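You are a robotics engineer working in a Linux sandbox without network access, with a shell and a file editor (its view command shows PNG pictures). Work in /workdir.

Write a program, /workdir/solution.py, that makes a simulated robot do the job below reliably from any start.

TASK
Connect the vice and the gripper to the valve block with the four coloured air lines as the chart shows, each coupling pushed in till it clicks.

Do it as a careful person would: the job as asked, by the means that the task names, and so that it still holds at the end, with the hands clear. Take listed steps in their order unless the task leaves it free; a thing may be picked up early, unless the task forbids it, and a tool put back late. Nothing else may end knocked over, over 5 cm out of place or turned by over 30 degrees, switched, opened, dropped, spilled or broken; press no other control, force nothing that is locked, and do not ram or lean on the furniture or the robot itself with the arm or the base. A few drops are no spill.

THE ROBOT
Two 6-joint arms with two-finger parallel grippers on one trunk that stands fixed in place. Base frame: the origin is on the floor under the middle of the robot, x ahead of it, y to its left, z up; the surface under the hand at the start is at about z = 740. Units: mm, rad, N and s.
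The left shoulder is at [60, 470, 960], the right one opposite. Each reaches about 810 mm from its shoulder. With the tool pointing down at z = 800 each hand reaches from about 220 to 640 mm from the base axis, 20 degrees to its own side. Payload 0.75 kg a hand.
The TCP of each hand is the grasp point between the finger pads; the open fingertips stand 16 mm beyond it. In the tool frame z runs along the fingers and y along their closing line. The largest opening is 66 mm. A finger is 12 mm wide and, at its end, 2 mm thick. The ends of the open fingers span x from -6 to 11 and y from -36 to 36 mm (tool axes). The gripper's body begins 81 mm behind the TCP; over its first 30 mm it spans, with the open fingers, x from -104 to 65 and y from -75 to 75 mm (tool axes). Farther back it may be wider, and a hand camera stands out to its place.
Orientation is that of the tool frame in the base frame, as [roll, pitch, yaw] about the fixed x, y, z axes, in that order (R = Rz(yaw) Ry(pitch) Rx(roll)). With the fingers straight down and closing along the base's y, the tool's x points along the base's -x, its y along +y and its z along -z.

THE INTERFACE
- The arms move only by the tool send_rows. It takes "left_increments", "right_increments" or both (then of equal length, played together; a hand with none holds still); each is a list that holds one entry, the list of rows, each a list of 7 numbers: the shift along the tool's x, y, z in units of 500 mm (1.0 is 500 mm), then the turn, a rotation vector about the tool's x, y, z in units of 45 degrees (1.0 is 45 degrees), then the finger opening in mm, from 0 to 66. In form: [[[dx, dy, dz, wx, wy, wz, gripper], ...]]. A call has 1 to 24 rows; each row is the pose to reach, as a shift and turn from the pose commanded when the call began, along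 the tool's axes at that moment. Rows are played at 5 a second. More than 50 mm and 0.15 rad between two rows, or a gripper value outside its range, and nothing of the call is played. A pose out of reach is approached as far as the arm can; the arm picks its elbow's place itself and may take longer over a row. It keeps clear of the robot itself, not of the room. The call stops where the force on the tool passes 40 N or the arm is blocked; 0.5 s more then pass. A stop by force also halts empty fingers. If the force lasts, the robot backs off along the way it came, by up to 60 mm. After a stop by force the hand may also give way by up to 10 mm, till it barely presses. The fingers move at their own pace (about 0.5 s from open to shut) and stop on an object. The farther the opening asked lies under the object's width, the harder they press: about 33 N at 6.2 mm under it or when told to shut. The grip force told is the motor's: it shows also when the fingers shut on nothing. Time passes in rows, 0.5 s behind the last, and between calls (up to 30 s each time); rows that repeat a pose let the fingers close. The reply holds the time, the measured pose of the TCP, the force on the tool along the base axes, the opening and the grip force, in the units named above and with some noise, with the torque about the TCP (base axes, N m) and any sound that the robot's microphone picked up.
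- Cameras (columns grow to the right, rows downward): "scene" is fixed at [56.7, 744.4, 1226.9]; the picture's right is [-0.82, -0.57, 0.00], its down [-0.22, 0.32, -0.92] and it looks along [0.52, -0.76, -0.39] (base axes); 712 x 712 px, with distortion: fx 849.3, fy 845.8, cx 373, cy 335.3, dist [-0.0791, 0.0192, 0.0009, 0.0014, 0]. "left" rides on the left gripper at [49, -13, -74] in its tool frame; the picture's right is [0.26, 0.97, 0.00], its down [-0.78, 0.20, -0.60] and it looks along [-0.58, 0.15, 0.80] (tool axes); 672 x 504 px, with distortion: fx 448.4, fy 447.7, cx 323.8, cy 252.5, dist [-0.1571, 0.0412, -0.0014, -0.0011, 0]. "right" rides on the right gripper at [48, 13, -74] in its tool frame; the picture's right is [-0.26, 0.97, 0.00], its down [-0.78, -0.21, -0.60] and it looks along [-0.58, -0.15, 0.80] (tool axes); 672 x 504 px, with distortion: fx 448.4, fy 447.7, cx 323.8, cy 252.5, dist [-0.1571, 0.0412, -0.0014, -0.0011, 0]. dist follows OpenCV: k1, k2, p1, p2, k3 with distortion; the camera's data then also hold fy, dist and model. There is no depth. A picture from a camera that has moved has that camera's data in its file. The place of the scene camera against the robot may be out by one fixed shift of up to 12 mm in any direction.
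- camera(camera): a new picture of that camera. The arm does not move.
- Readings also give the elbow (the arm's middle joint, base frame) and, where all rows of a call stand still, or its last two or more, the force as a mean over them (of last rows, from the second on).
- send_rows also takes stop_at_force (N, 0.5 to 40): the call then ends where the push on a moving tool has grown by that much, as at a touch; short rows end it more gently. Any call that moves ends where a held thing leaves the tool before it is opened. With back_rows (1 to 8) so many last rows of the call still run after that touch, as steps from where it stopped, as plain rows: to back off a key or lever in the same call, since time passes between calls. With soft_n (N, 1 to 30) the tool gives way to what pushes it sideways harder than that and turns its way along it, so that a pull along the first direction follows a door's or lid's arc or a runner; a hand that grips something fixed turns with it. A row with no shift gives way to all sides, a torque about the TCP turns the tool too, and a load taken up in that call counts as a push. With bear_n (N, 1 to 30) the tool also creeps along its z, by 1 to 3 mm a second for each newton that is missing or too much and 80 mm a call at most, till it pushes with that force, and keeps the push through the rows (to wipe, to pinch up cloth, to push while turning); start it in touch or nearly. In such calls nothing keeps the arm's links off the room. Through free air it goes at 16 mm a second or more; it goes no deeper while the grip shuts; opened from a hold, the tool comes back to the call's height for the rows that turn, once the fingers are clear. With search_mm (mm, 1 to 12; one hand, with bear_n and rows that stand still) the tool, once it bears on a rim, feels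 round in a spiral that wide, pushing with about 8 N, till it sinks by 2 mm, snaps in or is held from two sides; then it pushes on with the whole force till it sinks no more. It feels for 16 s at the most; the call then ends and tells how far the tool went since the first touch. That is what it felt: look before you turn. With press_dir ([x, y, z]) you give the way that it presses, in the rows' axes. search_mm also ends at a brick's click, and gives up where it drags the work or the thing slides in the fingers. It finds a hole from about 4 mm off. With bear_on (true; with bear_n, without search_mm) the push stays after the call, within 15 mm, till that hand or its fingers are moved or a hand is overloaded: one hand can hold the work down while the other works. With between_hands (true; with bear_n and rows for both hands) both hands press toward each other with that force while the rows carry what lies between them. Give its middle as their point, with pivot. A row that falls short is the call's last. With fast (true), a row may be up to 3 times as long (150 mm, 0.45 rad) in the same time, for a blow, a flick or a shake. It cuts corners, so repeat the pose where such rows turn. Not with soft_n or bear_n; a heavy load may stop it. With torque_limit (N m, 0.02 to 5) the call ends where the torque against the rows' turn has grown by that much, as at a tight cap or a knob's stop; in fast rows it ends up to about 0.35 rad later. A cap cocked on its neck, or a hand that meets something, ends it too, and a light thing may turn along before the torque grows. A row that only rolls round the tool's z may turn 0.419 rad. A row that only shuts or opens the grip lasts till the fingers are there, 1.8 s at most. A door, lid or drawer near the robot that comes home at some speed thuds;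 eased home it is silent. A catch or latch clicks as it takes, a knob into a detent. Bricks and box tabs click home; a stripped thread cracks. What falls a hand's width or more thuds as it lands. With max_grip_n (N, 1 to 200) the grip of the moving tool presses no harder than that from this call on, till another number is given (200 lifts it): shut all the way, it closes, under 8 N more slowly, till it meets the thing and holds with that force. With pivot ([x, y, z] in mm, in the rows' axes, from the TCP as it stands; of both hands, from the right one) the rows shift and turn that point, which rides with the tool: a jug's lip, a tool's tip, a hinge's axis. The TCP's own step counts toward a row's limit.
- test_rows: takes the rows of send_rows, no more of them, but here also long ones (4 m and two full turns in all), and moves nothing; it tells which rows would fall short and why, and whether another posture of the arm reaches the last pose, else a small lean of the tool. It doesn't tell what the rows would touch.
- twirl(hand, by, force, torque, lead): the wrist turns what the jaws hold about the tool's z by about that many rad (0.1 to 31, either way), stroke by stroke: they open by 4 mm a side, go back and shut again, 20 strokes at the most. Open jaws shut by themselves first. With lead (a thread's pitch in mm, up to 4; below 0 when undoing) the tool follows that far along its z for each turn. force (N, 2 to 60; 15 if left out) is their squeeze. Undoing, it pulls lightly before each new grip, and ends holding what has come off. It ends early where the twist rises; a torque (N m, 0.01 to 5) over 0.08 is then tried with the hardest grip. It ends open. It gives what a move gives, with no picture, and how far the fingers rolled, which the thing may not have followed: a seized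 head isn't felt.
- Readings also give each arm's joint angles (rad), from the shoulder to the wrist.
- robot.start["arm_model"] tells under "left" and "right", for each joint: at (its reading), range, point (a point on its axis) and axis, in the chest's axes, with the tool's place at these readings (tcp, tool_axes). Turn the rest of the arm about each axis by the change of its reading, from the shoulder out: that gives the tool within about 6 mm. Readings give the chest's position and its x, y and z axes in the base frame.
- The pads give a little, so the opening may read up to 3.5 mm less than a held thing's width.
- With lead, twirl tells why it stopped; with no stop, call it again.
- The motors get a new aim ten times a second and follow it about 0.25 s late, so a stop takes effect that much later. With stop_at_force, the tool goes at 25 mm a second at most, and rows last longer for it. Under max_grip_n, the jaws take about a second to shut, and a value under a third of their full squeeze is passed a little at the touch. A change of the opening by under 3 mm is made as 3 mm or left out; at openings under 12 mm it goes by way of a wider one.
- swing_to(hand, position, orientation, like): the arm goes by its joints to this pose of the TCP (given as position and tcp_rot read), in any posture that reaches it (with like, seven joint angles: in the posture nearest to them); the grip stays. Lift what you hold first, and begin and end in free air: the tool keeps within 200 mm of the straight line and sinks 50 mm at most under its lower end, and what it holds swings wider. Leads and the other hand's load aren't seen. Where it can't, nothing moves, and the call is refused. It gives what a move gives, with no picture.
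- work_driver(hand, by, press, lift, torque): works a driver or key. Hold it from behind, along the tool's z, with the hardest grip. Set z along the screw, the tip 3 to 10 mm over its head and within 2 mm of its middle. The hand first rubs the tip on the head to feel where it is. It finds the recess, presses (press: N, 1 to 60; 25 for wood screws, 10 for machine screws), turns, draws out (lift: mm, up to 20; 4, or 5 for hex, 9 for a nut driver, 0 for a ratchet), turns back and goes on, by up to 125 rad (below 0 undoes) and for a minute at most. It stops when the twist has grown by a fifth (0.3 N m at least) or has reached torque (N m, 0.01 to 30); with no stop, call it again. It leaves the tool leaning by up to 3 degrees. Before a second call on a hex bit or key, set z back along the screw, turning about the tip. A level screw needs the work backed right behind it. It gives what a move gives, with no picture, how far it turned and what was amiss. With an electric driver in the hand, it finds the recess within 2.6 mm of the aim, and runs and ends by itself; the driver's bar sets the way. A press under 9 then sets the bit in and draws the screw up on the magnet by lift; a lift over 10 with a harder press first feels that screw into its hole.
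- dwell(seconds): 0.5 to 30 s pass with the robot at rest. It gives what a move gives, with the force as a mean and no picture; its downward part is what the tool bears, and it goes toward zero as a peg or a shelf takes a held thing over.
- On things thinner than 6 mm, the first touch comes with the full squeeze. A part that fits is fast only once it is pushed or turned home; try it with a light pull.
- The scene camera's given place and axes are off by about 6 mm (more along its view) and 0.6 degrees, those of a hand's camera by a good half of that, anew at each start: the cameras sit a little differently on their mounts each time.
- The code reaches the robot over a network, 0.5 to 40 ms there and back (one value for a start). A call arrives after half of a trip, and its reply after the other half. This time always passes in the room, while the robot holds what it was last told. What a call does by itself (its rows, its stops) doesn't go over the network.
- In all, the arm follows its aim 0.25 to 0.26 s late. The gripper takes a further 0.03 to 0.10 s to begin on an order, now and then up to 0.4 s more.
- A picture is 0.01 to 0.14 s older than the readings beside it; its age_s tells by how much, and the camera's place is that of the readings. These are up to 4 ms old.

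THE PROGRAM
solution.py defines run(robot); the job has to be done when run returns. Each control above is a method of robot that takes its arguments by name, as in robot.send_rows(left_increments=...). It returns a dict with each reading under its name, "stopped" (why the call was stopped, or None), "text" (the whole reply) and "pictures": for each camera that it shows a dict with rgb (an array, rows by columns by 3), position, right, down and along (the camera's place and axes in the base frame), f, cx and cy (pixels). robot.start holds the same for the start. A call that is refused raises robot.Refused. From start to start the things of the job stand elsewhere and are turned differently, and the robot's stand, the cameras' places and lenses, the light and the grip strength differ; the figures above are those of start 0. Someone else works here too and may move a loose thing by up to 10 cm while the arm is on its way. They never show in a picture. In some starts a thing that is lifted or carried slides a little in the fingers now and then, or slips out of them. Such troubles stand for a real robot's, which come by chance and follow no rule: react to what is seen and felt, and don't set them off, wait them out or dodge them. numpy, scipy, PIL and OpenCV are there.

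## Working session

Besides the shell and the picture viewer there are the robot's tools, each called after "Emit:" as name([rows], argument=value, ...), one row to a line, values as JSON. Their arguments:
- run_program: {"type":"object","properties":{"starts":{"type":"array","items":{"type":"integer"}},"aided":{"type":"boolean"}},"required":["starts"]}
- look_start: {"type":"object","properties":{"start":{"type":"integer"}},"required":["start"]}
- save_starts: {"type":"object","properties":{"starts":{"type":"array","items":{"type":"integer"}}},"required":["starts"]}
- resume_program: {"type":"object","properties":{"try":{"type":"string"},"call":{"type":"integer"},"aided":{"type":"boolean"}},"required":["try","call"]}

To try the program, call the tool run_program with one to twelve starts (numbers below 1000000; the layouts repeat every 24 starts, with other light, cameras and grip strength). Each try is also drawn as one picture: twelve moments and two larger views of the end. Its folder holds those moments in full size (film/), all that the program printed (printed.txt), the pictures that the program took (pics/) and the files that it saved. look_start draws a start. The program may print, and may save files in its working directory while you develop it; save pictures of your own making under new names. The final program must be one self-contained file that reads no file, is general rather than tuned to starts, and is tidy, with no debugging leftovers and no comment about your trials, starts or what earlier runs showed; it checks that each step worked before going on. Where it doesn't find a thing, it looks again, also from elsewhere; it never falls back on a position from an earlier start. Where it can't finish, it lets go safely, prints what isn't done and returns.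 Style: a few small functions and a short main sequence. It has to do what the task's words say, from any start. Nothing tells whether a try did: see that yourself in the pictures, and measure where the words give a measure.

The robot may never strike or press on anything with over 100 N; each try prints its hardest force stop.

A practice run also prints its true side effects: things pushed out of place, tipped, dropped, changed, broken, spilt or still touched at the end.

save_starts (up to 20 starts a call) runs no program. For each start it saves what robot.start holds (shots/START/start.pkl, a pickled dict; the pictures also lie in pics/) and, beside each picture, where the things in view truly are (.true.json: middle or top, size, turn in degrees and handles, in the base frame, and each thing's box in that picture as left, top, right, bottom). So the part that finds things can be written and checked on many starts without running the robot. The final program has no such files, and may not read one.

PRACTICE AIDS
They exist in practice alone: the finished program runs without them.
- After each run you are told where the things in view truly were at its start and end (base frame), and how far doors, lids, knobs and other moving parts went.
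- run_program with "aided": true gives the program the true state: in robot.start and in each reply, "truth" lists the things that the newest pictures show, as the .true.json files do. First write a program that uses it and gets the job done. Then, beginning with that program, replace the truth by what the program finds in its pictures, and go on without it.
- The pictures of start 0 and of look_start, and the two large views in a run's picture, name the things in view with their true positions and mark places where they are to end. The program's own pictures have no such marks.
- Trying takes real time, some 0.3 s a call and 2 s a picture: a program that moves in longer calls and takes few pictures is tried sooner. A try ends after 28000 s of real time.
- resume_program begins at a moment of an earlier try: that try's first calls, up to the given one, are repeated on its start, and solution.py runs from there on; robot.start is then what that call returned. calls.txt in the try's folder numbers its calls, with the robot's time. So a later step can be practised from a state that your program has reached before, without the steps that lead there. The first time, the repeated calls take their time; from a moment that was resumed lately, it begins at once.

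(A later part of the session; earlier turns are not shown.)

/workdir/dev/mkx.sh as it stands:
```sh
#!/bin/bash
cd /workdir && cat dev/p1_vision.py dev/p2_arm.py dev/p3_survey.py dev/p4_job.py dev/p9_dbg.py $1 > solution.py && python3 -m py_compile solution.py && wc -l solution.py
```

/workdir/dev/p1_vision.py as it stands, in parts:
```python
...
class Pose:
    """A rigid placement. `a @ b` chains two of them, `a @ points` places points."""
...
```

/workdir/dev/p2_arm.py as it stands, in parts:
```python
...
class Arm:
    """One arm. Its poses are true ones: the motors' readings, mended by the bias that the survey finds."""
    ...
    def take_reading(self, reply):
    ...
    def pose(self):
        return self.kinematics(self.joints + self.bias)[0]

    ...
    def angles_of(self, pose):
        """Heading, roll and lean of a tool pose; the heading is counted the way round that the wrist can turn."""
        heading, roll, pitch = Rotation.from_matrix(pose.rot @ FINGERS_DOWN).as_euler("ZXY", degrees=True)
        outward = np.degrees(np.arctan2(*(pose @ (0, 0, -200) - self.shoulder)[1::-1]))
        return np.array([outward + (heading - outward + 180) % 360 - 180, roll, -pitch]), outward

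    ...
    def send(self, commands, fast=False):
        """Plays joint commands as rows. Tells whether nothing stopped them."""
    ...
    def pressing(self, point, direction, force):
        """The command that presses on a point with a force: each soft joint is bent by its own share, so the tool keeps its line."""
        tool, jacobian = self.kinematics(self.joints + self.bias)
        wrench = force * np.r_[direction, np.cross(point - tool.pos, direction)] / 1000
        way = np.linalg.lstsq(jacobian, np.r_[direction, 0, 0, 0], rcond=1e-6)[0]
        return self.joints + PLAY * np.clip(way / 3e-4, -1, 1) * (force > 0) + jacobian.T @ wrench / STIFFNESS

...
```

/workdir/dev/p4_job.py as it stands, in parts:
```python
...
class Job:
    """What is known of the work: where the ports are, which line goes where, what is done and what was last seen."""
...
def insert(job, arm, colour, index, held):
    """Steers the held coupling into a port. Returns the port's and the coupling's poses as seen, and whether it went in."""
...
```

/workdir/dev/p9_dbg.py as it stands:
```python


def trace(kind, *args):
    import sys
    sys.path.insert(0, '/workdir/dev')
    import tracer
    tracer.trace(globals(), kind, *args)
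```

```bash
cd /workdir; grep -E 'ORDER|HAUL|WORK|PLUG|put|grip|stopped|state|snap' runs/016_start13/log.txt | cut -c1-200 | tail -n +150; cat runs/016_start13/printed.txt; grep -n "cal " runs/016_start13/log.txt | tail -1
```

```text
gripped 15.2 32.9
    mv r t=1170.5 [422.  69. 795.] [ 2. 12. 17.] err [0. 0. 0.] 0.0 F[ -7.4 -14.2  -1.1] w15.2 stopped in row 3 (right hand): the arm was blocked; the commanded pose is now the measured one
    mv r t=1172.7 [422.  70. 795.] [ 1. 11. 17.] err [0. 0. 0.] 0.0 F[-11.5 -16.6  -0.6] w15.2 stopped in row 3 (right hand): the arm was blocked; the commanded pose is now the measured one
regrip 7.6
    mv r t=1181.6 [398.  68. 791.] [ 2. 11. 17.] err [0. 0. 0.] 0.0 F[ -8.9 -14.1   1.9] w7.2 stopped in row 3 (right hand): the arm was blocked; the commanded pose is now the measured one
    mv r t=1183.8 [399.  70. 791.] [ 2. 12. 17.] err [0. 0. 0.] 0.0 F[ -8.8 -14.    0.5] w7.2 stopped in row 3 (right hand): the arm was blocked; the commanded pose is now the measured one
    mv r t=1186.0 [404.  72. 790.] [ 3. 12. 17.] err [0. 0. 0.] 0.0 F[ -8.7 -14.6   1. ] w7.2 heard: snap stopped in row 3 (right hand): the arm was blocked; the commanded pose is now the measured one
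PLUG red valve B True
state 690 red
WORK right red [ 409.8 -162.9  747.5] hpr[-40.   0.   0.] gripper CLOSE 0
grip 0.0 0.0 True [-3.2 -0.  12.7] hpr[-180.  -18. -180.] best plug 0.0
gripped 15.2 32.8
    mv r t=1229.1 [ 440. -173.  808.] [ 0.  1. 13.] err [0. 0. 0.] 0.0 F[-2.2 -2.5 -0.4] w0.0 stopped in row 3 (right hand): the held thing left the tool; the commanded pose is now the measured one
PLUG red gripper CLOSE False
state 718 red
HAUL 1.15 right [228.2 -68.2 760.2] hpr[ -33.5   17.6 -167.4] [ 352.9 -164.8  760.2] hpr[   3.6   17.6 -167.4]
gripped 4.9 32.5
state 748 red
HAUL 0.59 right [ 317.8 -184.6  758.6] hpr[-22.  18. 180.] [ 352.3 -199.6  758.6] hpr[-14.3  18.  180. ]
gripped 3.8 33.0
state 779 red
WORK right red [ 425.6 -118.9  747.5] hpr[42.  0.  0.] gripper CLOSE 0
grip 0.2 0.2 True [-6.1  0.  15.6] hpr[ 180.  -18. -168.] best plug 0.2
gripped 13.3 32.3
regrip 7.6
    mv r t=1406.1 [ 408. -173.  791.] [ 3.  0. 17.] err [0. 0. 0.] 0.0 F[-6.5  1.5  1.2] w8.0 heard: snap
PLUG red gripper CLOSE True
state 813 blue
WORK left blue [396.5 326.2 747.5] hpr[-88.   0.   0.] valve D 0
grip 1.38 1.38 False [-47.    0.   28.9] hpr[-180.  -18.  168.] best plug 3.84
gripped 11.4 0.0
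put 0.73 [330.2 330.6 748.5] hpr[ 0.7  0.  -0. ]
state 827 blue
WORK left blue [353.2 310.7 747.5] hpr[-22.   0.   0.] valve D 0
grip 0.0 0.0 True [-3.2  0.  12.7] hpr[-180.  -18. -180.] best plug 0.0
gripped 15.2 33.2
    mv l t=1475.9 [422.  -9. 795.] [-0. -0. 16.] err [0. 0. 0.] 0.0 F[  6.9 -11.3   1.3] w15.2 stopped in row 3 (left hand): the arm was blocked; the commanded pose is now the measured one
    mv l t=1478.1 [427.  -9. 795.] [-1.  0. 17.] err [0. 0. 0.] 0.0 F[  9.8 -14.6  -0.1] w15.2 heard: snap stopped in row 3 (left hand): the arm was blocked; the commanded pose is now the measured one
PLUG blue valve D True
state 856 blue
WORK left blue [367.3 327.8 747.5] hpr[30.  0.  0.] vice CLOSE 0
grip 0.0 0.0 True [-3.2 -0.  12.7] hpr[-180.  -18. -180.] best plug 0.0
gripped 15.2 33.3
PLUG blue vice CLOSE False
put 0.49 [330.  350.6 748.5] hpr[0.7 0.  0. ]
state 875 blue
WORK left blue [350.1 356.2 747.5] hpr[50.  0.  0.] vice CLOSE 0
grip 0.0 0.0 True [-3.2  0.  12.7] hpr[180. -18. 180.] best plug 0.0
gripped 13.7 33.0
    mv l t=1573.2 [422. 227. 795.] [ 1.  1. 18.] err [0. 0. 0.] 0.0 F[-9.8 -0.1  2.8] w13.3 heard: snap
PLUG blue vice CLOSE True
state 910 green
WORK left green [278.1 118.4 747.5] hpr[12.  0.  0.] gripper OPEN -36
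grip 0.15 0.15 True [ 2.5  0.  10.9] hpr[180. -18. 180.] best plug 0.15
gripped 15.2 33.0
    mv l t=1613.4 [ 425. -119.  795.] [  0. -30.  19.] err [0. 0. 0.] 0.0 F[ 3.5 -4.5 -0.8] w15.2 stopped in row 3 (left hand): the arm was blocked; the commanded pose is now the measured one
    mv l t=1615.5 [ 426. -119.  795.] [ -1. -31.  20.] err [0. 0. 0.] 0.0 F[ 4.  -8.6 -1.5] w15.2 stopped in row 3 (left hand): the arm was blocked; the commanded pose is now the measured one
regrip 6.1
    mv l t=1623.5 [ 396. -124.  787.] [ -1. -30.  19.] err [0. 0. 0.] 0.0 F[  5.1 -10.7  -1.7] w5.7 stopped in row 4 (left hand): the arm was blocked; the commanded pose is now the measured one
    mv l t=1625.7 [ 397. -122.  786.] [ -2. -29.  20.] err [0. 0. 0.] 0.0 F[  6.6 -11.1  -0.5] w5.7 stopped in row 3 (left hand): the arm was blocked; the commanded pose is now the measured one
    mv l t=1627.9 [ 397. -121.  785.] [ -3. -29.  20.] err [0. 0. 0.] 0.0 F[ 2.2 -4.5 -0.2] w5.7 stopped in row 3 (left hand): the arm was blocked; the commanded pose is now the measured one
regrip 6.5
    mv l t=1635.3 [ 397. -124.  786.] [ -2. -28.  19.] err [0. 0. 0.] 0.0 F[  7.2 -14.1  -1.4] w6.5 stopped in row 4 (left hand): the force on the tool passed its limit at 40 N (the readings are from 
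    mv l t=1637.5 [ 397. -121.  785.] [ -3. -28.  20.] err [0. 0. 0.] 0.0 F[-1.4  1.8 -0.8] w6.1 stopped in row 3 (left hand): the arm was blocked; the commanded pose is now the measured one
    mv l t=1639.7 [ 396. -119.  786.] [ -4. -28.  20.] err [0. 0. 0.] 0.0 F[-1.6  3.7  0.6] w6.1 stopped in row 3 (left hand): the arm was blocked; the commanded pose is now the measured one
PLUG green gripper OPEN False
put 0.17 [ 336.1 -129.4  748.5] hpr[0.7 0.  0. ]
state 962 green
WORK right green [309.  -32.  747.5] hpr[-10.   0.   0.] gripper OPEN 0
grip 0.0 0.0 True [-3.2  0.  12.7] hpr[-180.  -18. -180.] best plug 0.0
gripped 15.2 32.4
regrip 8.7
regrip 6.8
    mv r t=1711.6 [ 405. -123.  793.] [ 2.  1. 19.] err [0. 0. 0.] 0.0 F[-10.   -3.9   0.4] w6.8 heard: snap
PLUG green gripper OPEN True
All eight couplings clicked home.
44:cal [[-1.3, -0.6, 0.2, 2.4, 2.1, -1.4, 0.9, 1.0, 0.3], [1.5, -0.0, 0.5, -1.9, -2.8, 0.5, -1.1, -0.1, 4.4]] [443.8  52.  783. ] hpr[0.7 0.  0. ] 17.04
```

```bash
cd /workdir; grep -E 'ORDER|HAUL|WORK|PLUG|put|grip|stopped|state|snap' runs/016_start0/log.txt | cut -c1-200;  awk '/^state 222/,/^state 274/' runs/016_start13/log.txt | cut -c1-220
```

```text
state 35 None
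ORDER ['yellow', 'green', 'blue', 'red'] {'red': array([-107.7, -177.1,  -38.5]), 'yellow': array([-190.2, -157.3,  -38.5]), 'green': array([-154.1,  275.6,  -38.5]), 'blue': array([-84.8, 204.5, -38.
HAUL 0.01 left [483.4 341.9 758.6] hpr[ 178.3   18.  -180. ] [478.1 540.2 758.6] hpr[-171.3   18.   180. ]
gripped 4.8 32.9
HAUL 0.16 right [ 371.7 -293.7  758.6] hpr[ 121.3   18.  -180. ] [ 477.9 -527.4  758.6] hpr[147.  18. 180.]
gripped 5.3 32.8
HAUL 0.41 left [418.1 395.2 758.6] hpr[-139.8   18.   180. ] [373.5 515.7 758.6] hpr[-121.   18.  180.]
gripped 4.8 33.1
state 108 yellow
WORK right yellow [ 359.4 -318.6  747.5] hpr[110.   0.   0.] vice OPEN None
grip 0.0 0.0 True [-3.2  0.  12.7] hpr[-180.  -18. -180.] best plug 0.0
gripped 15.4 32.9
put 0.94 [433.9  80.5 748.5] hpr[-0.  0. 20.]
state 123 yellow
WORK right yellow [ 461.3 -169.3  747.5] hpr[-32.   0.   0.] valve C 12
grip 0.0 0.0 True [-3.2 -0.  12.7] hpr[-180.  -18. -180.] best plug 0.0
gripped 15.4 33.1
    mv r t=318.3 [522. -25. 795.] [ 1. 13. 17.] err [0. 0. 0.] 0.0 F[-5.2 -5.1  0.4] w15.4 stopped in row 3 (right hand): the arm was blocked; the commanded pose is now the measured one
    mv r t=320.5 [523. -25. 794.] [ 1. 13. 17.] err [0. 0. 0.] 0.0 F[-3.1 -2.8  0.1] w15.4 stopped in row 3 (right hand): the arm was blocked; the commanded pose is now the measured one
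regrip 8.3
    mv r t=328.7 [499. -21. 794.] [ 1. 13. 17.] err [0. 0. 0.] 0.0 F[-3.9 -2.3  3.5] w8.3 stopped in row 3 (right hand): the arm was blocked; the commanded pose is now the measured one
    mv r t=330.9 [499. -21. 795.] [ 1. 13. 17.] err [0. 0. 0.] 0.0 F[1.6 2.1 2. ] w8.3 stopped in row 3 (right hand): the arm was blocked; the commanded pose is now the measured one
    mv r t=333.1 [500. -21. 793.] [ 1. 13. 17.] err [0. 0. 0.] 0.0 F[-3.9 -4.3  2.9] w8.5 stopped in row 3 (right hand): the arm was blocked; the commanded pose is now the measured one
regrip 8.5
    mv r t=340.6 [502. -25. 793.] [ 1. 13. 16.] err [0. 0. 0.] 0.0 F[2.6 3.6 1. ] w8.5 stopped in row 3 (right hand): the arm was blocked; the commanded pose is now the measured one
    mv r t=342.8 [506. -25. 793.] [ 1. 14. 17.] err [0. 0. 0.] 0.0 F[-0.8 -2.4  0.8] w8.5 heard: snap stopped in row 3 (right hand): the arm was blocked; the commanded pose is now the measured one
PLUG yellow valve C True
state 185 yellow
WORK left yellow [450.4 108.1 747.5] hpr[40.  0.  0.] vice OPEN 0
grip 0.0 0.0 True [-3.2  0.  12.7] hpr[180. -18. 180.] best plug 0.0
gripped 15.4 32.5
regrip 7.4
    mv l t=402.3 [504. 227. 792.] [-1. -2. 18.] err [0. 0. 0.] 0.0 F[-2.4 -3.5  2.5] w7.4 heard: snap
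PLUG yellow vice OPEN True
state 223 green
WORK left green [332.2 295.7 747.5] hpr[-100.    0.    0.] gripper OPEN None
grip 0.0 0.0 True [-3.2  0.  12.7] hpr[180. -18. 180.] best plug 0.0
gripped 15.4 33.0
put 0.83 [433.8 -99.5 748.5] hpr[ -0.   0. -20.]
state 238 green
WORK left green [444.5 208.5 747.5] hpr[36.  0.  0.] valve A 0
state 254 green
WORK left green [445.9 208.4 747.5] hpr[36.  0.  0.] valve A 0
state 270 green
WORK right green [ 427.6 -103.8  747.5] hpr[-44.   0.   0.] gripper OPEN 0
grip 0.0 0.0 True [-3.2 -0.  12.7] hpr[180. -18. 180.] best plug 0.0
gripped 15.4 32.8
regrip 8.1
    mv r t=570.5 [ 505. -178.  795.] [-1.  1. 14.] err [0. 0. 0.] 0.0 F[-6.1  0.1  2.1] w8.1 heard: snap
PLUG green gripper OPEN True
state 312 green
WORK right green [405.3  57.7 747.5] hpr[60.  0.  0.] valve A 36
grip 0.0 0.0 True [-3.2 -0.  12.7] hpr[-180.  -18. -180.] best plug 0.0
gripped 15.4 33.1
    mv r t=610.1 [522.  51. 793.] [-0. 37. 16.] err [0. 0. 0.] 0.0 F[ 3.5  3.5 -0.2] w13.3 stopped in row 3 (right hand): the arm was blocked; the commanded pose is now the measured one
    mv r t=612.3 [522.  51. 793.] [-0. 37. 17.] err [0. 0. 0.] 0.0 F[2.3 2.  1.8] w13.3 stopped in row 3 (right hand): the arm was blocked; the commanded pose is now the measured one
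regrip 8.5
    mv r t=620.6 [499.  56. 793.] [-0. 37. 16.] err [0. 0. 0.] 0.0 F[-1.7 -2.   1.6] w8.5 stopped in row 4 (right hand): the arm was blocked; the commanded pose is now the measured one
    mv r t=622.7 [499.  55. 793.] [ 1. 37. 16.] err [0. 0. 0.] 0.0 F[-2.7 -2.8  1.4] w8.5 stopped in row 3 (right hand): the arm was blocked; the commanded pose is now the measured one
    mv r t=624.9 [501.  53. 789.] [ 1. 37. 18.] err [0. 0. 0.] 0.0 F[-3.3 -2.5  2.1] w8.5 stopped in row 3 (right hand): the arm was blocked; the commanded pose is now the measured one
regrip 8.3
    mv r t=632.5 [499.  53. 790.] [ 2. 36. 18.] err [0. 0. 0.] 0.0 F[-6.2 -5.1  0.4] w8.1 stopped in row 4 (right hand): the arm was blocked; the commanded pose is now the measured one
    mv r t=634.7 [503.  51. 790.] [ 2. 37. 18.] err [0. 0. 0.] 0.0 F[-1.7 -2.1  0.3] w7.8 heard: snap stopped in row 3 (right hand): the arm was blocked; the commanded pose is now the measured one
PLUG green valve A True
state 359 blue
WORK left blue [447.6 298.3 747.5] hpr[-92.   0.   0.] valve D None
grip 0.0 0.0 True [-3.2 -0.  12.7] hpr[180. -18. 180.] best plug 0.0
gripped 15.4 32.4
PLUG blue valve D False
put 0.19 [433.8 -79.5 748.5] hpr[ -0.   0. -20.]
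state 378 blue
WORK right blue [440.3 -98.5 747.5] hpr[-38.   0.   0.] valve D 0
grip 0.0 0.0 True [-3.2  0.  12.7] hpr[180. -18. 180.] best plug 0.0
gripped 15.4 32.6
    mv r t=722.5 [528. -62. 794.] [ 1.  1. 22.] err [0. 0. 0.] 0.0 F[-3.3 -4.3 -1.4] w15.4 heard: snap stopped in row 3 (right hand): the arm was blocked; the commanded pose is now the measured one
PLUG blue valve D True
state 409 blue
WORK left blue [499.8 194.  747.5] hpr[36.  0.  0.] vice CLOSE 0
grip 0.0 0.0 True [-3.2 -0.  12.7] hpr[-180.  -18. -180.] best plug 0.0
gripped 15.4 32.9
regrip 7.4
    mv l t=780.2 [504. 177. 794.] [-1. -0. 17.] err [0. 0. 0.] 0.0 F[-11.8   2.5   3.1] w7.4 heard: snap
PLUG blue vice CLOSE True
state 446 red
WORK right red [ 437.8 -292.3  747.5] hpr[98.  0.  0.] valve B 24
grip 0.0 0.0 True [-3.2  0.  12.7] hpr[-180.  -18. -180.] best plug 0.0
gripped 15.4 32.6
    mv r t=820.8 [523.  13. 795.] [-0. 24. 15.] err [0. 0. 0.] 0.0 F[-1.8 -1.9  1.7] w15.4 stopped in row 3 (right hand): the arm was blocked; the commanded pose is now the measured one
    mv r t=823.0 [524.  13. 794.] [ 0. 24. 15.] err [0. 0. 0.] 0.0 F[-5.6 -5.6  1.2] w15.4 stopped in row 3 (right hand): the arm was blocked; the commanded pose is now the measured one
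regrip 7.6
    mv r t=831.4 [500.  14. 789.] [ 1. 24. 15.] err [0. 0. 0.] 0.0 F[-6.7 -5.6  0. ] w7.6 stopped in row 3 (right hand): the arm was blocked; the commanded pose is now the measured one
    mv r t=833.5 [505.  15. 792.] [ 0. 24. 15.] err [0. 0. 0.] 0.0 F[-0.9 -0.8  0. ] w7.8 heard: snap stopped in row 3 (right hand): the arm was blocked; the commanded pose is now the measured one
PLUG red valve B True
state 483 red
WORK right red [ 503.5 -215.6  747.5] hpr[-40.   0.   0.] gripper CLOSE 0
grip 0.2 0.2 True [-6.1 -0.  15.6] hpr[-180.  -18.  168.] best plug 0.2
gripped 13.6 32.5
regrip 8.5
    mv r t=886.1 [ 507. -226.  794.] [ 1.  0. 16.] err [0. 0. 0.] 0.0 F[-14.3  -4.2   4.2] w8.7 heard: snap
PLUG red gripper CLOSE True
state 222 green
    mv l t=424.0 [ 256.  300. 1063.] [-87.   0. -24.] err [-0.6  1.6  1.7] 1.0 F[ 5.6 -5.7  2.6] w66.1
  pic 52 over [([329.0, 20.0, 748.0], -86, 0.91)]
WORK left green [329.4  19.6 747.5] hpr[-86.   0.   0.] gripper OPEN -36
    mv l t=427.7 [326.  65. 842.] [-86.   0.   8.] err [-2.   0.4 -3.8] 0.8 F[ 0.6 -0.9  3.1] w66.1
  pic 53 lying [325.5  28.2 751.1] hpr[-86.7  -3.2  30.4] 0.96 [324.9  31.4 755.9] hpr[-86.6   0.   32.4] 0.93
grip 0.15 0.15 True [2.5 0.  8.7] hpr[180. -18. 180.] best plug 0.15
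    mv l t=430.4 [325.  35. 781.] [-87.   0.  18.] err [-0.9  0.4 -1.4] 0.5 F[-4.7  6.   2.7] w28.1
  pic 54 lying [324.5  30.4 754.8] hpr[-87.1  -0.5  22.9] 0.92
    mv l t=431.5 [324.  33. 772.] [-87.   0.  18.] err [0.5 0.1 0.9] 0.2 F[-3.5  6.9  3.2] w28.1
    mv l t=432.6 [324.  31. 765.] [-87.   0.  18.] err [-1.  -2.   0.1] 0.4 F[-4.8  6.3  2.5] w28.1
gripped 13.3 33.6
    mv l t=436.3 [323.  36. 854.] [-87.  -0.  18.] err [-2.2  2.1 -4.3] 0.7 F[-0.1 -0.4 -6.7] w13.3
    mv l t=442.9 [ 391. -122.  792.] [  0. -30.  18.] err [4.2 3.1 1.8] 0.7 F[-6.7 15.2  2.7] w13.3
  pic 55 held [ 4.3  0.8 11.5] hpr[-179.9  -19.9 -147.6] 0.76
  pic 56 ring [-0.6 -1.1 -0.5] 0.78
    mv l t=444.3 [ 401. -121.  794.] [  1. -30.  20.] err [-0.3 -1.3 -1. ] 0.3 F[-7.5 15.   1.6] w13.3
tip [-20.4  -1.4  -1. ]
    mv l t=445.5 [ 410. -121.  794.] [  1. -30.  20.] err [ 0.1 -0.4  0.4] 0.2 F[-6.8 13.4  2.1] w13.3
tip [-10.9  -0.4   0.4]
  pic 57 ring [-0.4  0.3 -0.1] 0.87
    mv l t=446.8 [ 415. -121.  794.] [  1. -30.  20.] err [-0.9 -0.2 -0.7] 0.3 F[-8.2 15.9  2.2] w13.3
tip [-5.9 -0.3 -0.6]
    mv l t=447.9 [ 420. -121.  793.] [  1. -30.  20.] err [-0.3 -0.5 -0.1] 0.2 F[-8.2 15.8  2.8] w13.3
tip [-0.3 -0.6 -0.4]
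    mv l t=448.8 [ 423. -121.  793.] [  1. -30.  20.] err [-1.2 -0.6  0.4] 0.3 F[-4.6  7.5  2.9] w13.3
tip [ 1.8 -0.9  0.3]
    mv l t=449.9 [ 424. -120.  793.] [  1. -30.  20.] err [0. 0. 0.] 0.0 F[-8.9  9.8  2.2] w13.3
tip 5 [3.7 0.4 0. ]
    mv l t=451.1 [ 425. -119.  794.] [ -0. -30.  20.] err [0. 0. 0.] 0.0 F[-13.5   9.6   2.7] w13.3
tip 10 [4.8 1.  0.4]
    mv l t=452.2 [ 427. -118.  794.] [ -0. -30.  21.] err [0. 0. 0.] 0.0 F[-14.2   3.8   0.4] w13.3
tip 14 [6.8 2.  0.9]
    mv l t=453.2 [ 427. -120.  794.] [ -1. -30.  21.] err [0. 0. 0.] 0.0 F[  8.2 -14.5  -0.7] w13.3 stopped in row 3 (left hand): the arm was blocked; the commanded pose is now the measured one
tip shove 27 [7.3 0.5 0.8]
    mv l t=454.3 [ 428. -119.  794.] [ -1. -30.  21.] err [0. 0. 0.] 0.0 F[ -4.6 -12.1   3.5] w13.3
    mv l t=455.3 [ 427. -119.  794.] [ -3. -30.  22.] err [0. 0. 0.] 0.0 F[ 2.2 -3.  -4.5] w13.3 stopped in row 3 (left hand): the arm was blocked; the commanded pose is now the measured one
tip shove 32 [7.2 0.4 1.2]
    mv l t=456.5 [ 427. -119.  794.] [ -3. -30.  22.] err [0. 0. 0.] 0.0 F[ 4.2 -7.7 -3.5] w13.3
    mv l t=459.7 [ 394. -122.  790.] [ -3. -30.  22.] err [ 2.   3.9 -5.3] 1.3 F[  7.7 -15.9  -6. ] w24.3
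    mv l t=461.0 [ 400. -122.  790.] [ -3. -30.  22.] err [-2.7 -0.2 -0.6] 0.4 F[-4.7  8.   0.4] w24.3
regrip 6.5
    mv l t=463.6 [ 399. -122.  786.] [ -2. -30.  21.] err [0. 0. 0.] 0.0 F[ 3.8 -8.2 -0.7] w6.5 stopped in row 4 (left hand): the arm was blocked; the commanded pose is now the measured one
tip shove 28 [ 9.9  1.  -4.3]
    mv l t=464.7 [ 399. -121.  786.] [ -3. -30.  21.] err [0. 0. 0.] 0.0 F[-16.6  11.4   1.6] w6.5
    mv l t=465.7 [ 399. -121.  786.] [ -3. -29.  22.] err [0. 0. 0.] 0.0 F[ 4.1 -6.6  0.6] w6.5 stopped in row 3 (left hand): the arm was blocked; the commanded pose is now the measured one
tip shove 33 [ 9.9  1.6 -4.1]
    mv l t=466.9 [ 399. -120.  786.] [ -3. -29.  22.] err [0. 0. 0.] 0.0 F[-10.3  -1.    1.7] w6.5
    mv l t=467.9 [ 398. -120.  785.] [ -4. -29.  22.] err [0. 0. 0.] 0.0 F[ 2.  -3.7 -0.3] w6.5 stopped in row 3 (left hand): the arm was blocked; the commanded pose is now the measured one
tip shove 37 [ 9.7  1.6 -4.1]
    mv l t=469.0 [ 398. -120.  785.] [ -4. -29.  22.] err [0. 0. 0.] 0.0 F[ 1.5 -2.2  0.2] w6.5
    mv l t=471.5 [ 394. -122.  790.] [ -4. -29.  22.] err [ 0.1  3.8 -5.9] 1.1 F[  8.  -13.7  -6. ] w24.3
    mv l t=473.0 [ 400. -122.  790.] [ -4. -29.  22.] err [-2.9 -1.8  3.3] 0.3 F[-3.4  6.7  1.6] w24.3
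regrip 6.8
    mv l t=475.5 [ 398. -121.  787.] [ -4. -29.  22.] err [0. 0. 0.] 0.0 F[ 3.9 -6.2 -1.1] w6.8 stopped in row 4 (left hand): the arm was blocked; the commanded pose is now the measured one
tip shove 33 [ 9.4  2.2 -5.3]
    mv l t=476.6 [ 398. -119.  787.] [ -4. -28.  22.] err [0. 0. 0.] 0.0 F[-15.4  10.    0.8] w6.8
    mv l t=477.7 [ 398. -119.  787.] [ -5. -28.  22.] err [0. 0. 0.] 0.0 F[ 0.8 -0.9 -0.2] w6.8 stopped in row 3 (left hand): the arm was blocked; the commanded pose is now the measured one
tip shove 37 [ 9.1  3.6 -5. ]
    mv l t=478.8 [ 398. -118.  787.] [ -5. -29.  22.] err [0. 0. 0.] 0.0 F[-13.1   2.6   2.1] w6.8
    mv l t=479.9 [ 398. -118.  788.] [ -5. -29.  22.] err [0. 0. 0.] 0.0 F[-1.4  1.6 -0.8] w6.8 stopped in row 3 (left hand): the arm was blocked; the commanded pose is now the measured one
tip shove 41 [ 8.7  4.3 -3.9]
    mv l t=481.0 [ 397. -118.  788.] [ -5. -29.  22.] err [0. 0. 0.] 0.0 F[ 0.2 -0.9 -0.4] w6.8
PLUG green gripper OPEN False
    mv l t=484.1 [ 367. -119.  848.] [ -5. -29.  22.] err [ 25.4  14.6 -46.3] 2.1 F[ 1.5  1.  -6.5] w4.2 stopped in row 12 (left hand): the force on the tool passed its limit at 40 N (the readings are from after the stop
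put 0.17 [ 336.1 -129.4  748.5] hpr[ 0.7  0.  -0. ]
    mv l t=486.0 [ 305. -127.  833.] [ -4. -29.  22.] err [ 6.8  4.3 -9.9] 1.5 F[  6.  -12.   -4.3] w6.1
    mv l t=488.1 [ 305. -127.  763.] [ -4. -29.  22.] err [ 1.7 -2.3  5. ] 0.6 F[-1.9 12.4  4.1] w6.1
    mv l t=490.9 [ 285. -111.  805.] [ -4. -30.  22.] err [-5.3 -3.  -1. ] 0.5 F[  3.2 -11.8  -5.8] w27.7
state 274 green
```

```bash
cd /workdir; grep -n "bear_n\|search_mm\|soft_n" dev/*.py | cut -c1-220; ls runs; grep -l "bear_n" runs/*/calls.txt; grep -h "snap" runs/01*/log.txt | cut -c1-130 | head -70
```

```text
003_start3
004_start0
005_start0
006_start0
006_start1
007_start14
007_start20
007_start23
007_start8
008_start0
008_start1
008_start8
009_start0
009_start1
010_start0
010_start1
011_start0
011_start1
012_start0
012_start1
013_start1
013_start14
014_start0
014_start1
015_start0
016_start0
016_start13
    mv l t=98.2 [535. 178. 797.] [-1. -1. 16.] err [0. 0. 0.] 0.0 F[-26.3   9.3   1. ] w15.4  heard: snap
    mv l t=155.9 [504. 179. 793.] [-1. -1. 17.] err [0. 0. 0.] 0.0 F[-31.9   3.   -1.2] w7.4 heard: snap
    mv r t=429.1 [ 503. -227.  793.] [-1.  0.  3.] err [0. 0. 0.] 0.0 F[-27.8  -2.1  -0.4] w4.4 heard: snap
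    mv r t=598.5 [528. -63. 792.] [ 0.  1. 17.] err [0. 0. 0.] 0.0 F[-28.5  -8.   -3.2] w13.3 heard: snap
    mv l t=670.6 [526.  62. 797.] [-0. -1. 17.] err [0. 0. 0.] 0.0 F[-28.    7.5  -4.2] w13.3 heard: snap
    mv r t=940.3 [504. -25. 790.] [ 0. 23. 19.] err [0. 0. 0.] 0.0 F[0.5 0.6 0.1] w7.8 heard: snap stopped in row 3 (right hand): 
    mv l t=1058.2 [504. 225. 790.] [-1.  0. 17.] err [0. 0. 0.] 0.0 F[-16.8   2.   -1. ] w7.1 heard: snap
    mv r t=141.5 [ 503. -224.  791.] [-1. -0.  9.] err [0. 0. 0.] 0.0 F[-22.1   0.3   0.5] w7.5 heard: snap
    mv l t=287.9 [502. 179. 793.] [-0. -1. 16.] err [0. 0. 0.] 0.0 F[-25.1   1.7  -0.5] w7.4 heard: snap
    mv r t=461.7 [505. -23. 793.] [-1. 13. 13.] err [0. 0. 0.] 0.0 F[-2.5 -3.6  0.3] w9.1 heard: snap stopped in row 4 (right hand
    mv l t=527.4 [524.  62. 793.] [ 0. -1. 18.] err [0. 0. 0.] 0.0 F[-25.7   5.2  -3. ] w15.3 heard: snap
    mv r t=342.8 [506. -25. 793.] [ 1. 14. 17.] err [0. 0. 0.] 0.0 F[-0.8 -2.4  0.8] w8.5 heard: snap stopped in row 3 (right hand
    mv l t=402.3 [504. 227. 792.] [-1. -2. 18.] err [0. 0. 0.] 0.0 F[-2.4 -3.5  2.5] w7.4 heard: snap
    mv r t=570.5 [ 505. -178.  795.] [-1.  1. 14.] err [0. 0. 0.] 0.0 F[-6.1  0.1  2.1] w8.1 heard: snap
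    mv r t=634.7 [503.  51. 790.] [ 2. 37. 18.] err [0. 0. 0.] 0.0 F[-1.7 -2.1  0.3] w7.8 heard: snap stopped in row 3 (right hand
    mv r t=722.5 [528. -62. 794.] [ 1.  1. 22.] err [0. 0. 0.] 0.0 F[-3.3 -4.3 -1.4] w15.4 heard: snap stopped in row 3 (right han
    mv l t=780.2 [504. 177. 794.] [-1. -0. 17.] err [0. 0. 0.] 0.0 F[-11.8   2.5   3.1] w7.4 heard: snap
    mv r t=833.5 [505.  15. 792.] [ 0. 24. 15.] err [0. 0. 0.] 0.0 F[-0.9 -0.8  0. ] w7.8 heard: snap stopped in row 3 (right hand
    mv r t=886.1 [ 507. -226.  794.] [ 1.  0. 16.] err [0. 0. 0.] 0.0 F[-14.3  -4.2   4.2] w8.7 heard: snap
    mv l t=287.0 [403. 277. 792.] [ 0. -1.  6.] err [0. 0. 0.] 0.0 F[-10.5   1.5  -0.8] w8.0 heard: snap
    mv l t=325.4 [429.  31. 796.] [-1.  0. 15.] err [0. 0. 0.] 0.0 F[-0.1  0.  -2.5] w15.2 heard: snap stopped in row 3 (left hand
    mv l t=413.6 [400. 111. 791.] [ 1. -1. 23.] err [0. 0. 0.] 0.0 F[-12.8   7.    3.8] w7.2 heard: snap
    mv r t=1186.0 [404.  72. 790.] [ 3. 12. 17.] err [0. 0. 0.] 0.0 F[ -8.7 -14.6   1. ] w7.2 heard: snap stopped in row 3 (right 
    mv r t=1406.1 [ 408. -173.  791.] [ 3.  0. 17.] err [0. 0. 0.] 0.0 F[-6.5  1.5  1.2] w8.0 heard: snap
    mv l t=1478.1 [427.  -9. 795.] [-1.  0. 17.] err [0. 0. 0.] 0.0 F[  9.8 -14.6  -0.1] w15.2 heard: snap stopped in row 3 (left 
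    mv l t=1573.2 [422. 227. 795.] [ 1.  1. 18.] err [0. 0. 0.] 0.0 F[-9.8 -0.1  2.8] w13.3 heard: snap
    mv r t=1711.6 [ 405. -123.  793.] [ 2.  1. 19.] err [0. 0. 0.] 0.0 F[-10.   -3.9   0.4] w6.8 heard: snap
```

```bash
cd /workdir; sed -n '1,5p' runs/016_start0/calls.txt | cut -c1-300; awk '$0 ~ /^ *1[3-8][0-9][^0-9]/' runs/016_start0/calls.txt | cut -c1-200; awk '/^state 123/,/^state 185/' runs/016_start0/log.txt | cut -c1-190
```

```text
1 1.8 s send_rows
2 1.8 s camera
3 4.7 s send_rows
4 6.0 s send_rows
5 6.0 s camera
130 278.8 s send_rows
131 283.0 s send_rows
132 283.0 s camera
133 286.0 s send_rows
134 286.0 s camera
135 287.2 s send_rows
136 288.3 s send_rows
137 289.6 s send_rows
138 292.0 s send_rows
139 295.7 s send_rows
140 295.8 s camera
141 297.2 s send_rows
142 298.4 s send_rows
143 298.4 s camera
144 299.6 s send_rows
145 300.8 s send_rows
146 301.7 s send_rows
147 302.8 s send_rows
148 303.9 s send_rows
149 305.1 s send_rows
150 306.4 s send_rows
151 308.0 s send_rows
152 308.0 s camera
153 309.5 s send_rows
154 310.8 s send_rows
155 310.9 s camera
156 311.8 s send_rows
157 312.8 s send_rows
158 313.7 s send_rows
159 314.9 s send_rows
160 316.0 s send_rows
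161 317.1 s send_rows
162 318.3 s send_rows
163 319.4 s send_rows
164 320.5 s send_rows
165 321.6 s send_rows
166 322.9 s send_rows
167 324.6 s send_rows
168 326.2 s send_rows
169 327.5 s send_rows
170 328.7 s send_rows
171 329.8 s send_rows
172 330.9 s send_rows
173 332.0 s send_rows
174 333.1 s send_rows
175 334.2 s send_rows
176 335.5 s send_rows
177 336.6 s send_rows
178 338.2 s send_rows
179 339.5 s send_rows
180 340.6 s send_rows
181 341.8 s send_rows
182 342.8 s send_rows
183 344.0 s send_rows
184 345.3 s send_rows
185 346.8 s send_rows
186 350.2 s send_rows
187 353.5 s send_rows
188 353.5 s camera
189 357.3 s send_rows
state 123 yellow
    mv r t=267.4 [ 359. -249. 1063.] [ 88.   0. -24.] err [ 0.4 -0.8  3.2] 1.0 F[8.6 8.2 2.8] w66.0
  pic 35 over [([461.0, -169.0, 748.0], -32, 1.0), ([435.0, -154.0, 748.0], 136, 0.68), ([377.0, -116.0, 748.0], 150, 0.64), ([240.0, -34.0, 748.0], -138, 0.64)]
    mv r t=271.1 [ 290. -380. 1010.] [40.  0. -0.] err [-1.7 -1.5  2. ] 0.9 F[5.4 2.2 3.2] w66.0
    mv l t=274.8 [ 359.  251. 1063.] [-88.   0. -24.] err [ 0.9 -0.  -5.6] 1.0 F[-6.5  6.6 -3.8] w66.0
  pic 36 over [([432.0, 92.0, 748.0], 30, 1.0), ([236.0, -29.0, 748.0], -138, 0.81), ([333.0, 34.0, 748.0], -146, 0.77), ([283.0, 9.0, 748.0], 38, 0.7)]
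WORK right yellow [ 461.3 -169.3  747.5] hpr[-32.   0.   0.] valve C 12
    mv l t=278.8 [ 290.  380. 1010.] [-40.   0.  -0.] err [ 0.1 -0.8  4.5] 1.2 F[ 4.7 -2.   2.9] w66.0
    mv r t=283.0 [ 423. -145.  842.] [-32.   0.   8.] err [-0.9 -2.7 -8.6] 1.0 F[0.5 1.4 3.1] w66.0
  pic 37 lying [ 464.4 -168.1  743.4] hpr[-34.   -1.5  -0.9] 1.0 [ 458.1 -163.8  755.7] hpr[-34.1   6.3  21.4] 0.78
grip 0.0 0.0 True [-3.2 -0.  12.7] hpr[-180.  -18. -180.] best plug 0.0
    mv r t=286.0 [ 453. -160.  775.] [-34.   0.  18.] err [-0.7  0.5  0.9] 0.5 F[-6.  -5.2  3.1] w28.1
  pic 38 lying [ 464.  -167.9  745.9] hpr[-33.9  -1.4  -1.2] 1.0
    mv r t=287.2 [ 456. -162.  766.] [-34.   0.  18.] err [2.5 1.3 1.4] 0.6 F[0.7 0.8 3.2] w28.1
    mv r t=288.3 [ 458. -164.  758.] [-34.   0.  18.] err [-0.2  1.1  0.5] 0.4 F[-3.7 -3.9  4.4] w27.8
gripped 15.4 33.1
    mv r t=292.0 [ 451. -159.  847.] [-34.  -0.  18.] err [-1.3 -1.  -3. ] 0.6 F[ 0.2  0.6 -5.3] w15.4
    mv r t=295.7 [479. -22. 795.] [ 0. 12. 18.] err [ 0.8 -0.6  1.1] 0.6 F[-8.9 -9.6  1. ] w15.4
  pic 39 held [-3.7  0.8 13.9] hpr[-179.9  -16.4  177.7] 0.81
  pic 40 ring [ 1.6 -1.1 -0.3] 1.0
    mv r t=297.2 [493. -24. 795.] [ 0. 12. 16.] err [-0.4  0.3 -0.3] 0.2 F[ -9.2 -10.6   1.2] w15.4
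tip [-20.3   0.3  -0.2]
    mv r t=298.4 [502. -24. 795.] [ 0. 12. 16.] err [ 0.3 -1.1 -0.4] 0.7 F[-10.3  -9.1   1.1] w15.4
tip [-10.8  -1.1  -0.7]
  pic 41 ring [-0.3 -0.1 -0.1] 0.92
    mv r t=299.6 [508. -24. 794.] [ 0. 12. 16.] err [-0.  -0.1  0.2] 0.4 F[-10.   -9.9   1.7] w15.4
tip [-5.  -0.6  0.1]
    mv r t=300.8 [513. -24. 794.] [ 0. 12. 16.] err [-0.9  2.5 -0. ] 0.4 F[-3.3 -2.7  0.7] w15.4
tip [-0.9  2.5  0.1]
    mv r t=301.7 [516. -23. 794.] [ 0. 12. 16.] err [-2.3  1.3 -0.6] 0.5 F[-12.2 -11.6   2.1] w15.4
tip [ 0.6  2.3 -0.7]
    mv r t=302.8 [514. -22. 794.] [ 0. 12. 16.] err [0. 0. 0.] 0.0 F[-16.3 -12.3   0.4] w15.4
tip 5 [ 0.7  1.9 -0.7]
    mv r t=303.9 [514. -22. 794.] [ 0. 12. 16.] err [0. 0. 0.] 0.0 F[-23.2 -12.9   2.7] w15.4
tip 10 [ 0.8  1.8 -0.9]
    mv r t=305.1 [514. -23. 795.] [-0. 12. 16.] err [0. 0. 0.] 0.0 F[-8.7 -7.2 -0.4] w15.4
    mv r t=306.4 [502. -23. 795.] [-0. 12. 16.] err [ 3.9 -3.1 -4.4] 0.6 F[13.7 12.8 -4.8] w15.4
    mv r t=308.0 [481. -24. 794.] [ 0. 12. 16.] err [-0.6  0.4  4.3] 0.4 F[-8.3 -9.4  1.7] w15.4
  pic 42 held [-3.8  0.9 14.1] hpr[-180.   -15.9  178.1] 0.84
  pic 43 ring [ 0.4  0.3 -0.1] 1.0
    mv r t=309.5 [493. -24. 795.] [ 0. 12. 16.] err [-1.4  0.7  0.8] 0.1 F[-8.1 -9.9  0.8] w15.4
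tip [-21.4   0.6   0.8]
    mv r t=310.8 [502. -24. 795.] [ 0. 12. 16.] err [ 0.8 -0.1 -0.2] 0.2 F[-10.1 -10.2   1.8] w15.4
tip [-10.2  -0.2  -0.1]
  pic 44 ring [-0.6 -0.4  0. ] 1.0
    mv r t=311.8 [508. -24. 795.] [ 0. 12. 16.] err [0.1 0.2 0.6] 0.1 F[-11.3 -10.    1.2] w15.4
tip [-4.8  0.2  0.6]
    mv r t=312.8 [513. -24. 795.] [ 0. 12. 16.] err [-0.7 -0.4 -0.7] 0.4 F[-10.7 -10.4   0.8] w15.4
tip [-0.8 -0.4 -0.7]
    mv r t=313.7 [516. -24. 794.] [ 0. 12. 16.] err [-0.5 -0.  -0.1] 0.5 F[-12.5 -12.    2. ] w15.4
tip [ 2.4  0.  -0.5]
    mv r t=314.9 [517. -24. 794.] [ 0. 12. 16.] err [0. 0. 0.] 0.0 F[-3.4  1.2  1.4] w15.4
tip 5 [ 4.7  0.2 -0.5]
    mv r t=316.0 [520. -25. 794.] [ 1. 12. 16.] err [0. 0. 0.] 0.0 F[-16.9  -7.9  -0.4] w15.4
tip 10 [ 7.4 -0.3 -0.4]
    mv r t=317.1 [521. -25. 794.] [ 1. 12. 17.] err [0. 0. 0.] 0.0 F[-12.2   1.    1.5] w15.4
tip 14 [ 9.  -0.3 -0.1]
    mv r t=318.3 [522. -25. 795.] [ 1. 13. 17.] err [0. 0. 0.] 0.0 F[-5.2 -5.1  0.4] w15.4 stopped in row 3 (right hand): the arm was blocked; the commanded pose is now the measured one
tip shove 27 [ 9.7 -0.2  0.6]
    mv r t=319.4 [522. -25. 794.] [ 1. 13. 17.] err [0. 0. 0.] 0.0 F[-9.6  2.9  2.2] w15.4
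    mv r t=320.5 [523. -25. 794.] [ 1. 13. 17.] err [0. 0. 0.] 0.0 F[-3.1 -2.8  0.1] w15.4 stopped in row 3 (right hand): the arm was blocked; the commanded pose is now the measured one
tip shove 32 [10.9 -0.2  0.2]
    mv r t=321.6 [523. -25. 794.] [ 1. 13. 17.] err [0. 0. 0.] 0.0 F[4.3 5.3 1.2] w15.4
    mv r t=324.6 [494. -23. 791.] [ 1. 13. 17.] err [-0.1 -2.7 -7. ] 0.6 F[11.7 11.5 -4.8] w24.4
    mv r t=326.2 [500. -23. 791.] [ 1. 13. 17.] err [-0.8  1.6  4.9] 0.2 F[-4.2 -4.4  1.5] w24.4
regrip 8.3
    mv r t=328.7 [499. -21. 794.] [ 1. 13. 17.] err [0. 0. 0.] 0.0 F[-3.9 -2.3  3.5] w8.3 stopped in row 3 (right hand): the arm was blocked; the commanded pose is now the measured one
tip shove 28 [ 8.2  0.4 -1.7]
    mv r t=329.8 [499. -22. 794.] [ 1. 13. 17.] err [0. 0. 0.] 0.0 F[-19.7  -8.8   2.1] w8.3
    mv r t=330.9 [499. -21. 795.] [ 1. 13. 17.] err [0. 0. 0.] 0.0 F[1.6 2.1 2. ] w8.3 stopped in row 3 (right hand): the arm was blocked; the commanded pose is now the measured one
tip shove 33 [ 8.   0.3 -0.5]
    mv r t=332.0 [500. -22. 794.] [ 1. 13. 17.] err [0. 0. 0.] 0.0 F[-14.7  -4.5   1.3] w8.3
    mv r t=333.1 [500. -21. 793.] [ 1. 13. 17.] err [0. 0. 0.] 0.0 F[-3.9 -4.3  2.9] w8.5 stopped in row 3 (right hand): the arm was blocked; the commanded pose is now the measured one
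tip shove 37 [ 8.4  0.2 -2.1]
    mv r t=334.2 [499. -22. 793.] [ 1. 13. 17.] err [0. 0. 0.] 0.0 F[-3.3 -2.8  1.8] w8.5
    mv r t=336.6 [494. -23. 791.] [ 1. 13. 17.] err [-0.9 -1.3 -6.8] 0.8 F[11.9 11.7 -4.3] w24.4
    mv r t=338.2 [500. -23. 791.] [ 1. 13. 17.] err [-1.2 -0.6  0. ] 0.1 F[-6.5 -7.4 -0.4] w24.4
regrip 8.5
    mv r t=340.6 [502. -25. 793.] [ 1. 13. 16.] err [0. 0. 0.] 0.0 F[2.6 3.6 1. ] w8.5 stopped in row 3 (right hand): the arm was blocked; the commanded pose is now the measured one
tip shove 33 [10.6 -1.5  0.3]
    mv r t=341.8 [502. -25. 791.] [ 1. 13. 17.] err [0. 0. 0.] 0.0 F[-9.5  1.7  2.4] w8.5
    mv r t=342.8 [506. -25. 793.] [ 1. 14. 17.] err [0. 0. 0.] 0.0 F[-0.8 -2.4  0.8] w8.5 heard: snap stopped in row 3 (right hand): the arm was blocked; the commanded pose is now the measur
tip shove 37 [14.6 -2.1  1.4]
    mv r t=344.0 [506. -25. 793.] [ 2. 14. 17.] err [0. 0. 0.] 0.0 F[-2.6 -2.2  0. ] w8.5
PLUG yellow valve C True
    mv r t=346.8 [493. -36. 835.] [ 2. 13. 17.] err [ 0.1 -2.5 -6.5] 0.8 F[10.8 10.  -3.7] w27.6
state 185 yellow
```

```bash
cd /workdir; cat > dev/x6.py <<'EOF'


def load(robot, path):
    import pickle, sys
    sys.path.insert(0, '/workdir/dev')
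    import tracer
    st = pickle.load(open(path, 'rb'))
    arms = [Arm(robot, "left"), Arm(robot, "right")]
    for arm, d in zip(arms, st['arms']): arm.__dict__.update(d)
    job = Job(arms, Pose(*st['row']), st['wiring'])
    job.seated = st['seated']
    return job


def run(robot):
    job = load(robot, '/workdir/runs/016_start0/state/123.pkl')
    arm = job.arms[1]; arm.opening = 0
    port = job.port(4)
    for k in range(4):
        d = arm.pose.rot.T @ port.axis
        r = robot.send_rows(right_increments=[[[0, 0, 0, 0, 0, 0, 0]] * 12], bear_n=30, press_dir=d.tolist())
        arm.take_reading(r)
        print(k, r['t'], arm.pose.pos.round(1), arm.angles_of(arm.pose)[0].round(1), arm.force, arm.width)
        print([l for l in r['text'].split('\n') if not l.startswith(('left', 'chest'))])
        if arm.clicked: break
EOF
dev/mkx.sh dev/x6.py
```

```text
1211 solution.py
```

Emit:
resume_program(try="016_start0", call=161)

```text
start 0: the program ran to its end; ended at 319 s after 1 calls; force stops 1, the hardest at 47 N; side effects: al yellow line b is still touched; picture: runs/017_start0/film.png
truly, at the start (base frame, mm): blue air line middle [469.0, 235.0, 744.0]; blue coupling middle [417.0, 100.0, 747.0], turned 53.0 degrees; blue coupling middle [465.0, 90.0, 747.0], turned 92.0 degrees; yellow air line middle [363.0, -189.0, 744.0]; yellow coupling middle [312.0, -61.0, 747.0], turned 19.0 degrees; yellow coupling middle [356.0, -39.0, 747.0], turned 98.0 degrees; red air line middle [424.0, -206.0, 746.0]; red coupling middle [467.0, -72.0, 747.0], turned 161.0 degrees; red coupling middle [489.0, -79.0, 747.0], turned 154.0 degrees; green air line middle [409.0, 307.0, 744.0]; green coupling middle [325.0, 190.0, 747.0],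 turned 82.0 degrees; green coupling middle [368.0, 169.0, 747.0], turned 51.0 degrees
truly, at the end (base frame, mm): blue air line middle [483.0, 434.0, 744.0]; blue coupling middle [450.0, 296.0, 747.0], turned 32.0 degrees; blue coupling middle [493.0, 288.0, 747.0], turned 121.0 degrees; yellow air line middle [371.0, -13.0, 752.0]; yellow coupling middle [455.0, 108.0, 747.0], turned -56.0 degrees; yellow coupling middle [533.0, -19.0, 782.0], turned 86.0 degrees; red air line middle [479.0, -427.0, 744.0]; red coupling middle [440.0, -286.0, 747.0], turned 135.0 degrees; red coupling middle [492.0, -287.0, 747.0], turned 155.0 degrees; green air line middle [385.0, 429.0, 744.0]; green coupling middle [336.0, 293.0, 747.0], turned 132.0 degrees; green coupling middle [393.0, 283.0, 747.0], turned 49.0 degrees; air line chart middle [824.0, 77.0, 873.0], turned -96.0 degrees
0 318.7 [534.3 -23.4 790.7] [-1.4 11.3 14. ] [-8.7 -2.5 10.9] 15.4
['t: 318.7', 'right_position: [535.4, -21.7, 791.8]', 'right_tcp_rot: [2.906, 0.22, 3.07]', 'right_force: [-8.7, -2.5, 10.9]', 'right_mean force: [-28.25, -13.93, 3.04]', 'right_ft_torque: [-0.12, -0.43, -0.42]', 'right_width: 15.4', 'right_grasp_force: 33.0', 'right_joint angles: [0.756, 1.119, 0.0, 0.641, 0.003, 1.063, 0.799]', 'right_elbow: [275.1, -266.9, 1038.2]', "right joints allow a turn about the tool's z of: [2.269, -3.84]", 'heard: snap', 'stops so far: 1, the hardest at 47 N', 'stopped in row 6 (right hand): the force on the tool passed its limit at 47 N (the readings are from after the stop); the commanded pose is now the measured one']
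```

```bash
cd /workdir; cat > dev/xl.py <<'EOF'


def load(robot, path):
    import pickle, sys
    sys.path.insert(0, '/workdir/dev')
    import tracer
    st = pickle.load(open(path, 'rb'))
    arms = [Arm(robot, "left"), Arm(robot, "right")]
    for arm, d in zip(arms, st['arms']): arm.__dict__.update(d); arm.lead = np.zeros(6)
    job = Job(arms, Pose(*st['row']), st['wiring'])
    job.seated = st['seated']
    return job
EOF
cat > dev/x6.py <<'EOF'


def run(robot):
    job = load(robot, '/workdir/runs/016_start0/state/123.pkl')
    arm = job.arms[1]; arm.opening = 0
    port = job.port(4)
    for f in (10, 14, 17, 20, 23, 26, 29, 32):
        d = port.rot @ np.array([1, -0.45 * arm.sign, 0])
        cmd = arm.pressing(port.pos + 4 * port.axis, d, f)
        arm.send([*np.linspace(arm.joints + arm.lead, cmd, 3)[1:], cmd, cmd])
        print(f, arm.pose.pos.round(1), arm.angles_of(arm.pose)[0].round(1), arm.force, arm.width, arm.lead.round(3), arm.clicked, arm.stopped)
        if arm.clicked: break
EOF
cat dev/xl.py dev/x6.py > /tmp/x.py; dev/mkx.sh /tmp/x.py; awk '/^state 274/,/^state 330/' runs/016_start13/log.txt | grep -n "blocked" | head -2 | cut -c1-100; grep " 539.7 " runs/016_start13/calls.txt; grep " 1170.5 " runs/016_start13/calls.txt;  grep " 610.1 " runs/016_start0/calls.txt
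```

```text
1210 solution.py
38:    mv l t=539.7 [ 424. -119.  794.] [  0. -30.  15.] err [0. 0. 0.] 0.0 F[ 3.4 -5.6  0.1] w13.7 
41:    mv l t=541.9 [ 424. -119.  794.] [ -1. -30.  16.] err [0. 0. 0.] 0.0 F[ 3.1 -4.6 -3.8] w13.7 
302 539.7 s send_rows
675 1170.5 s send_rows
336 610.1 s send_rows
```

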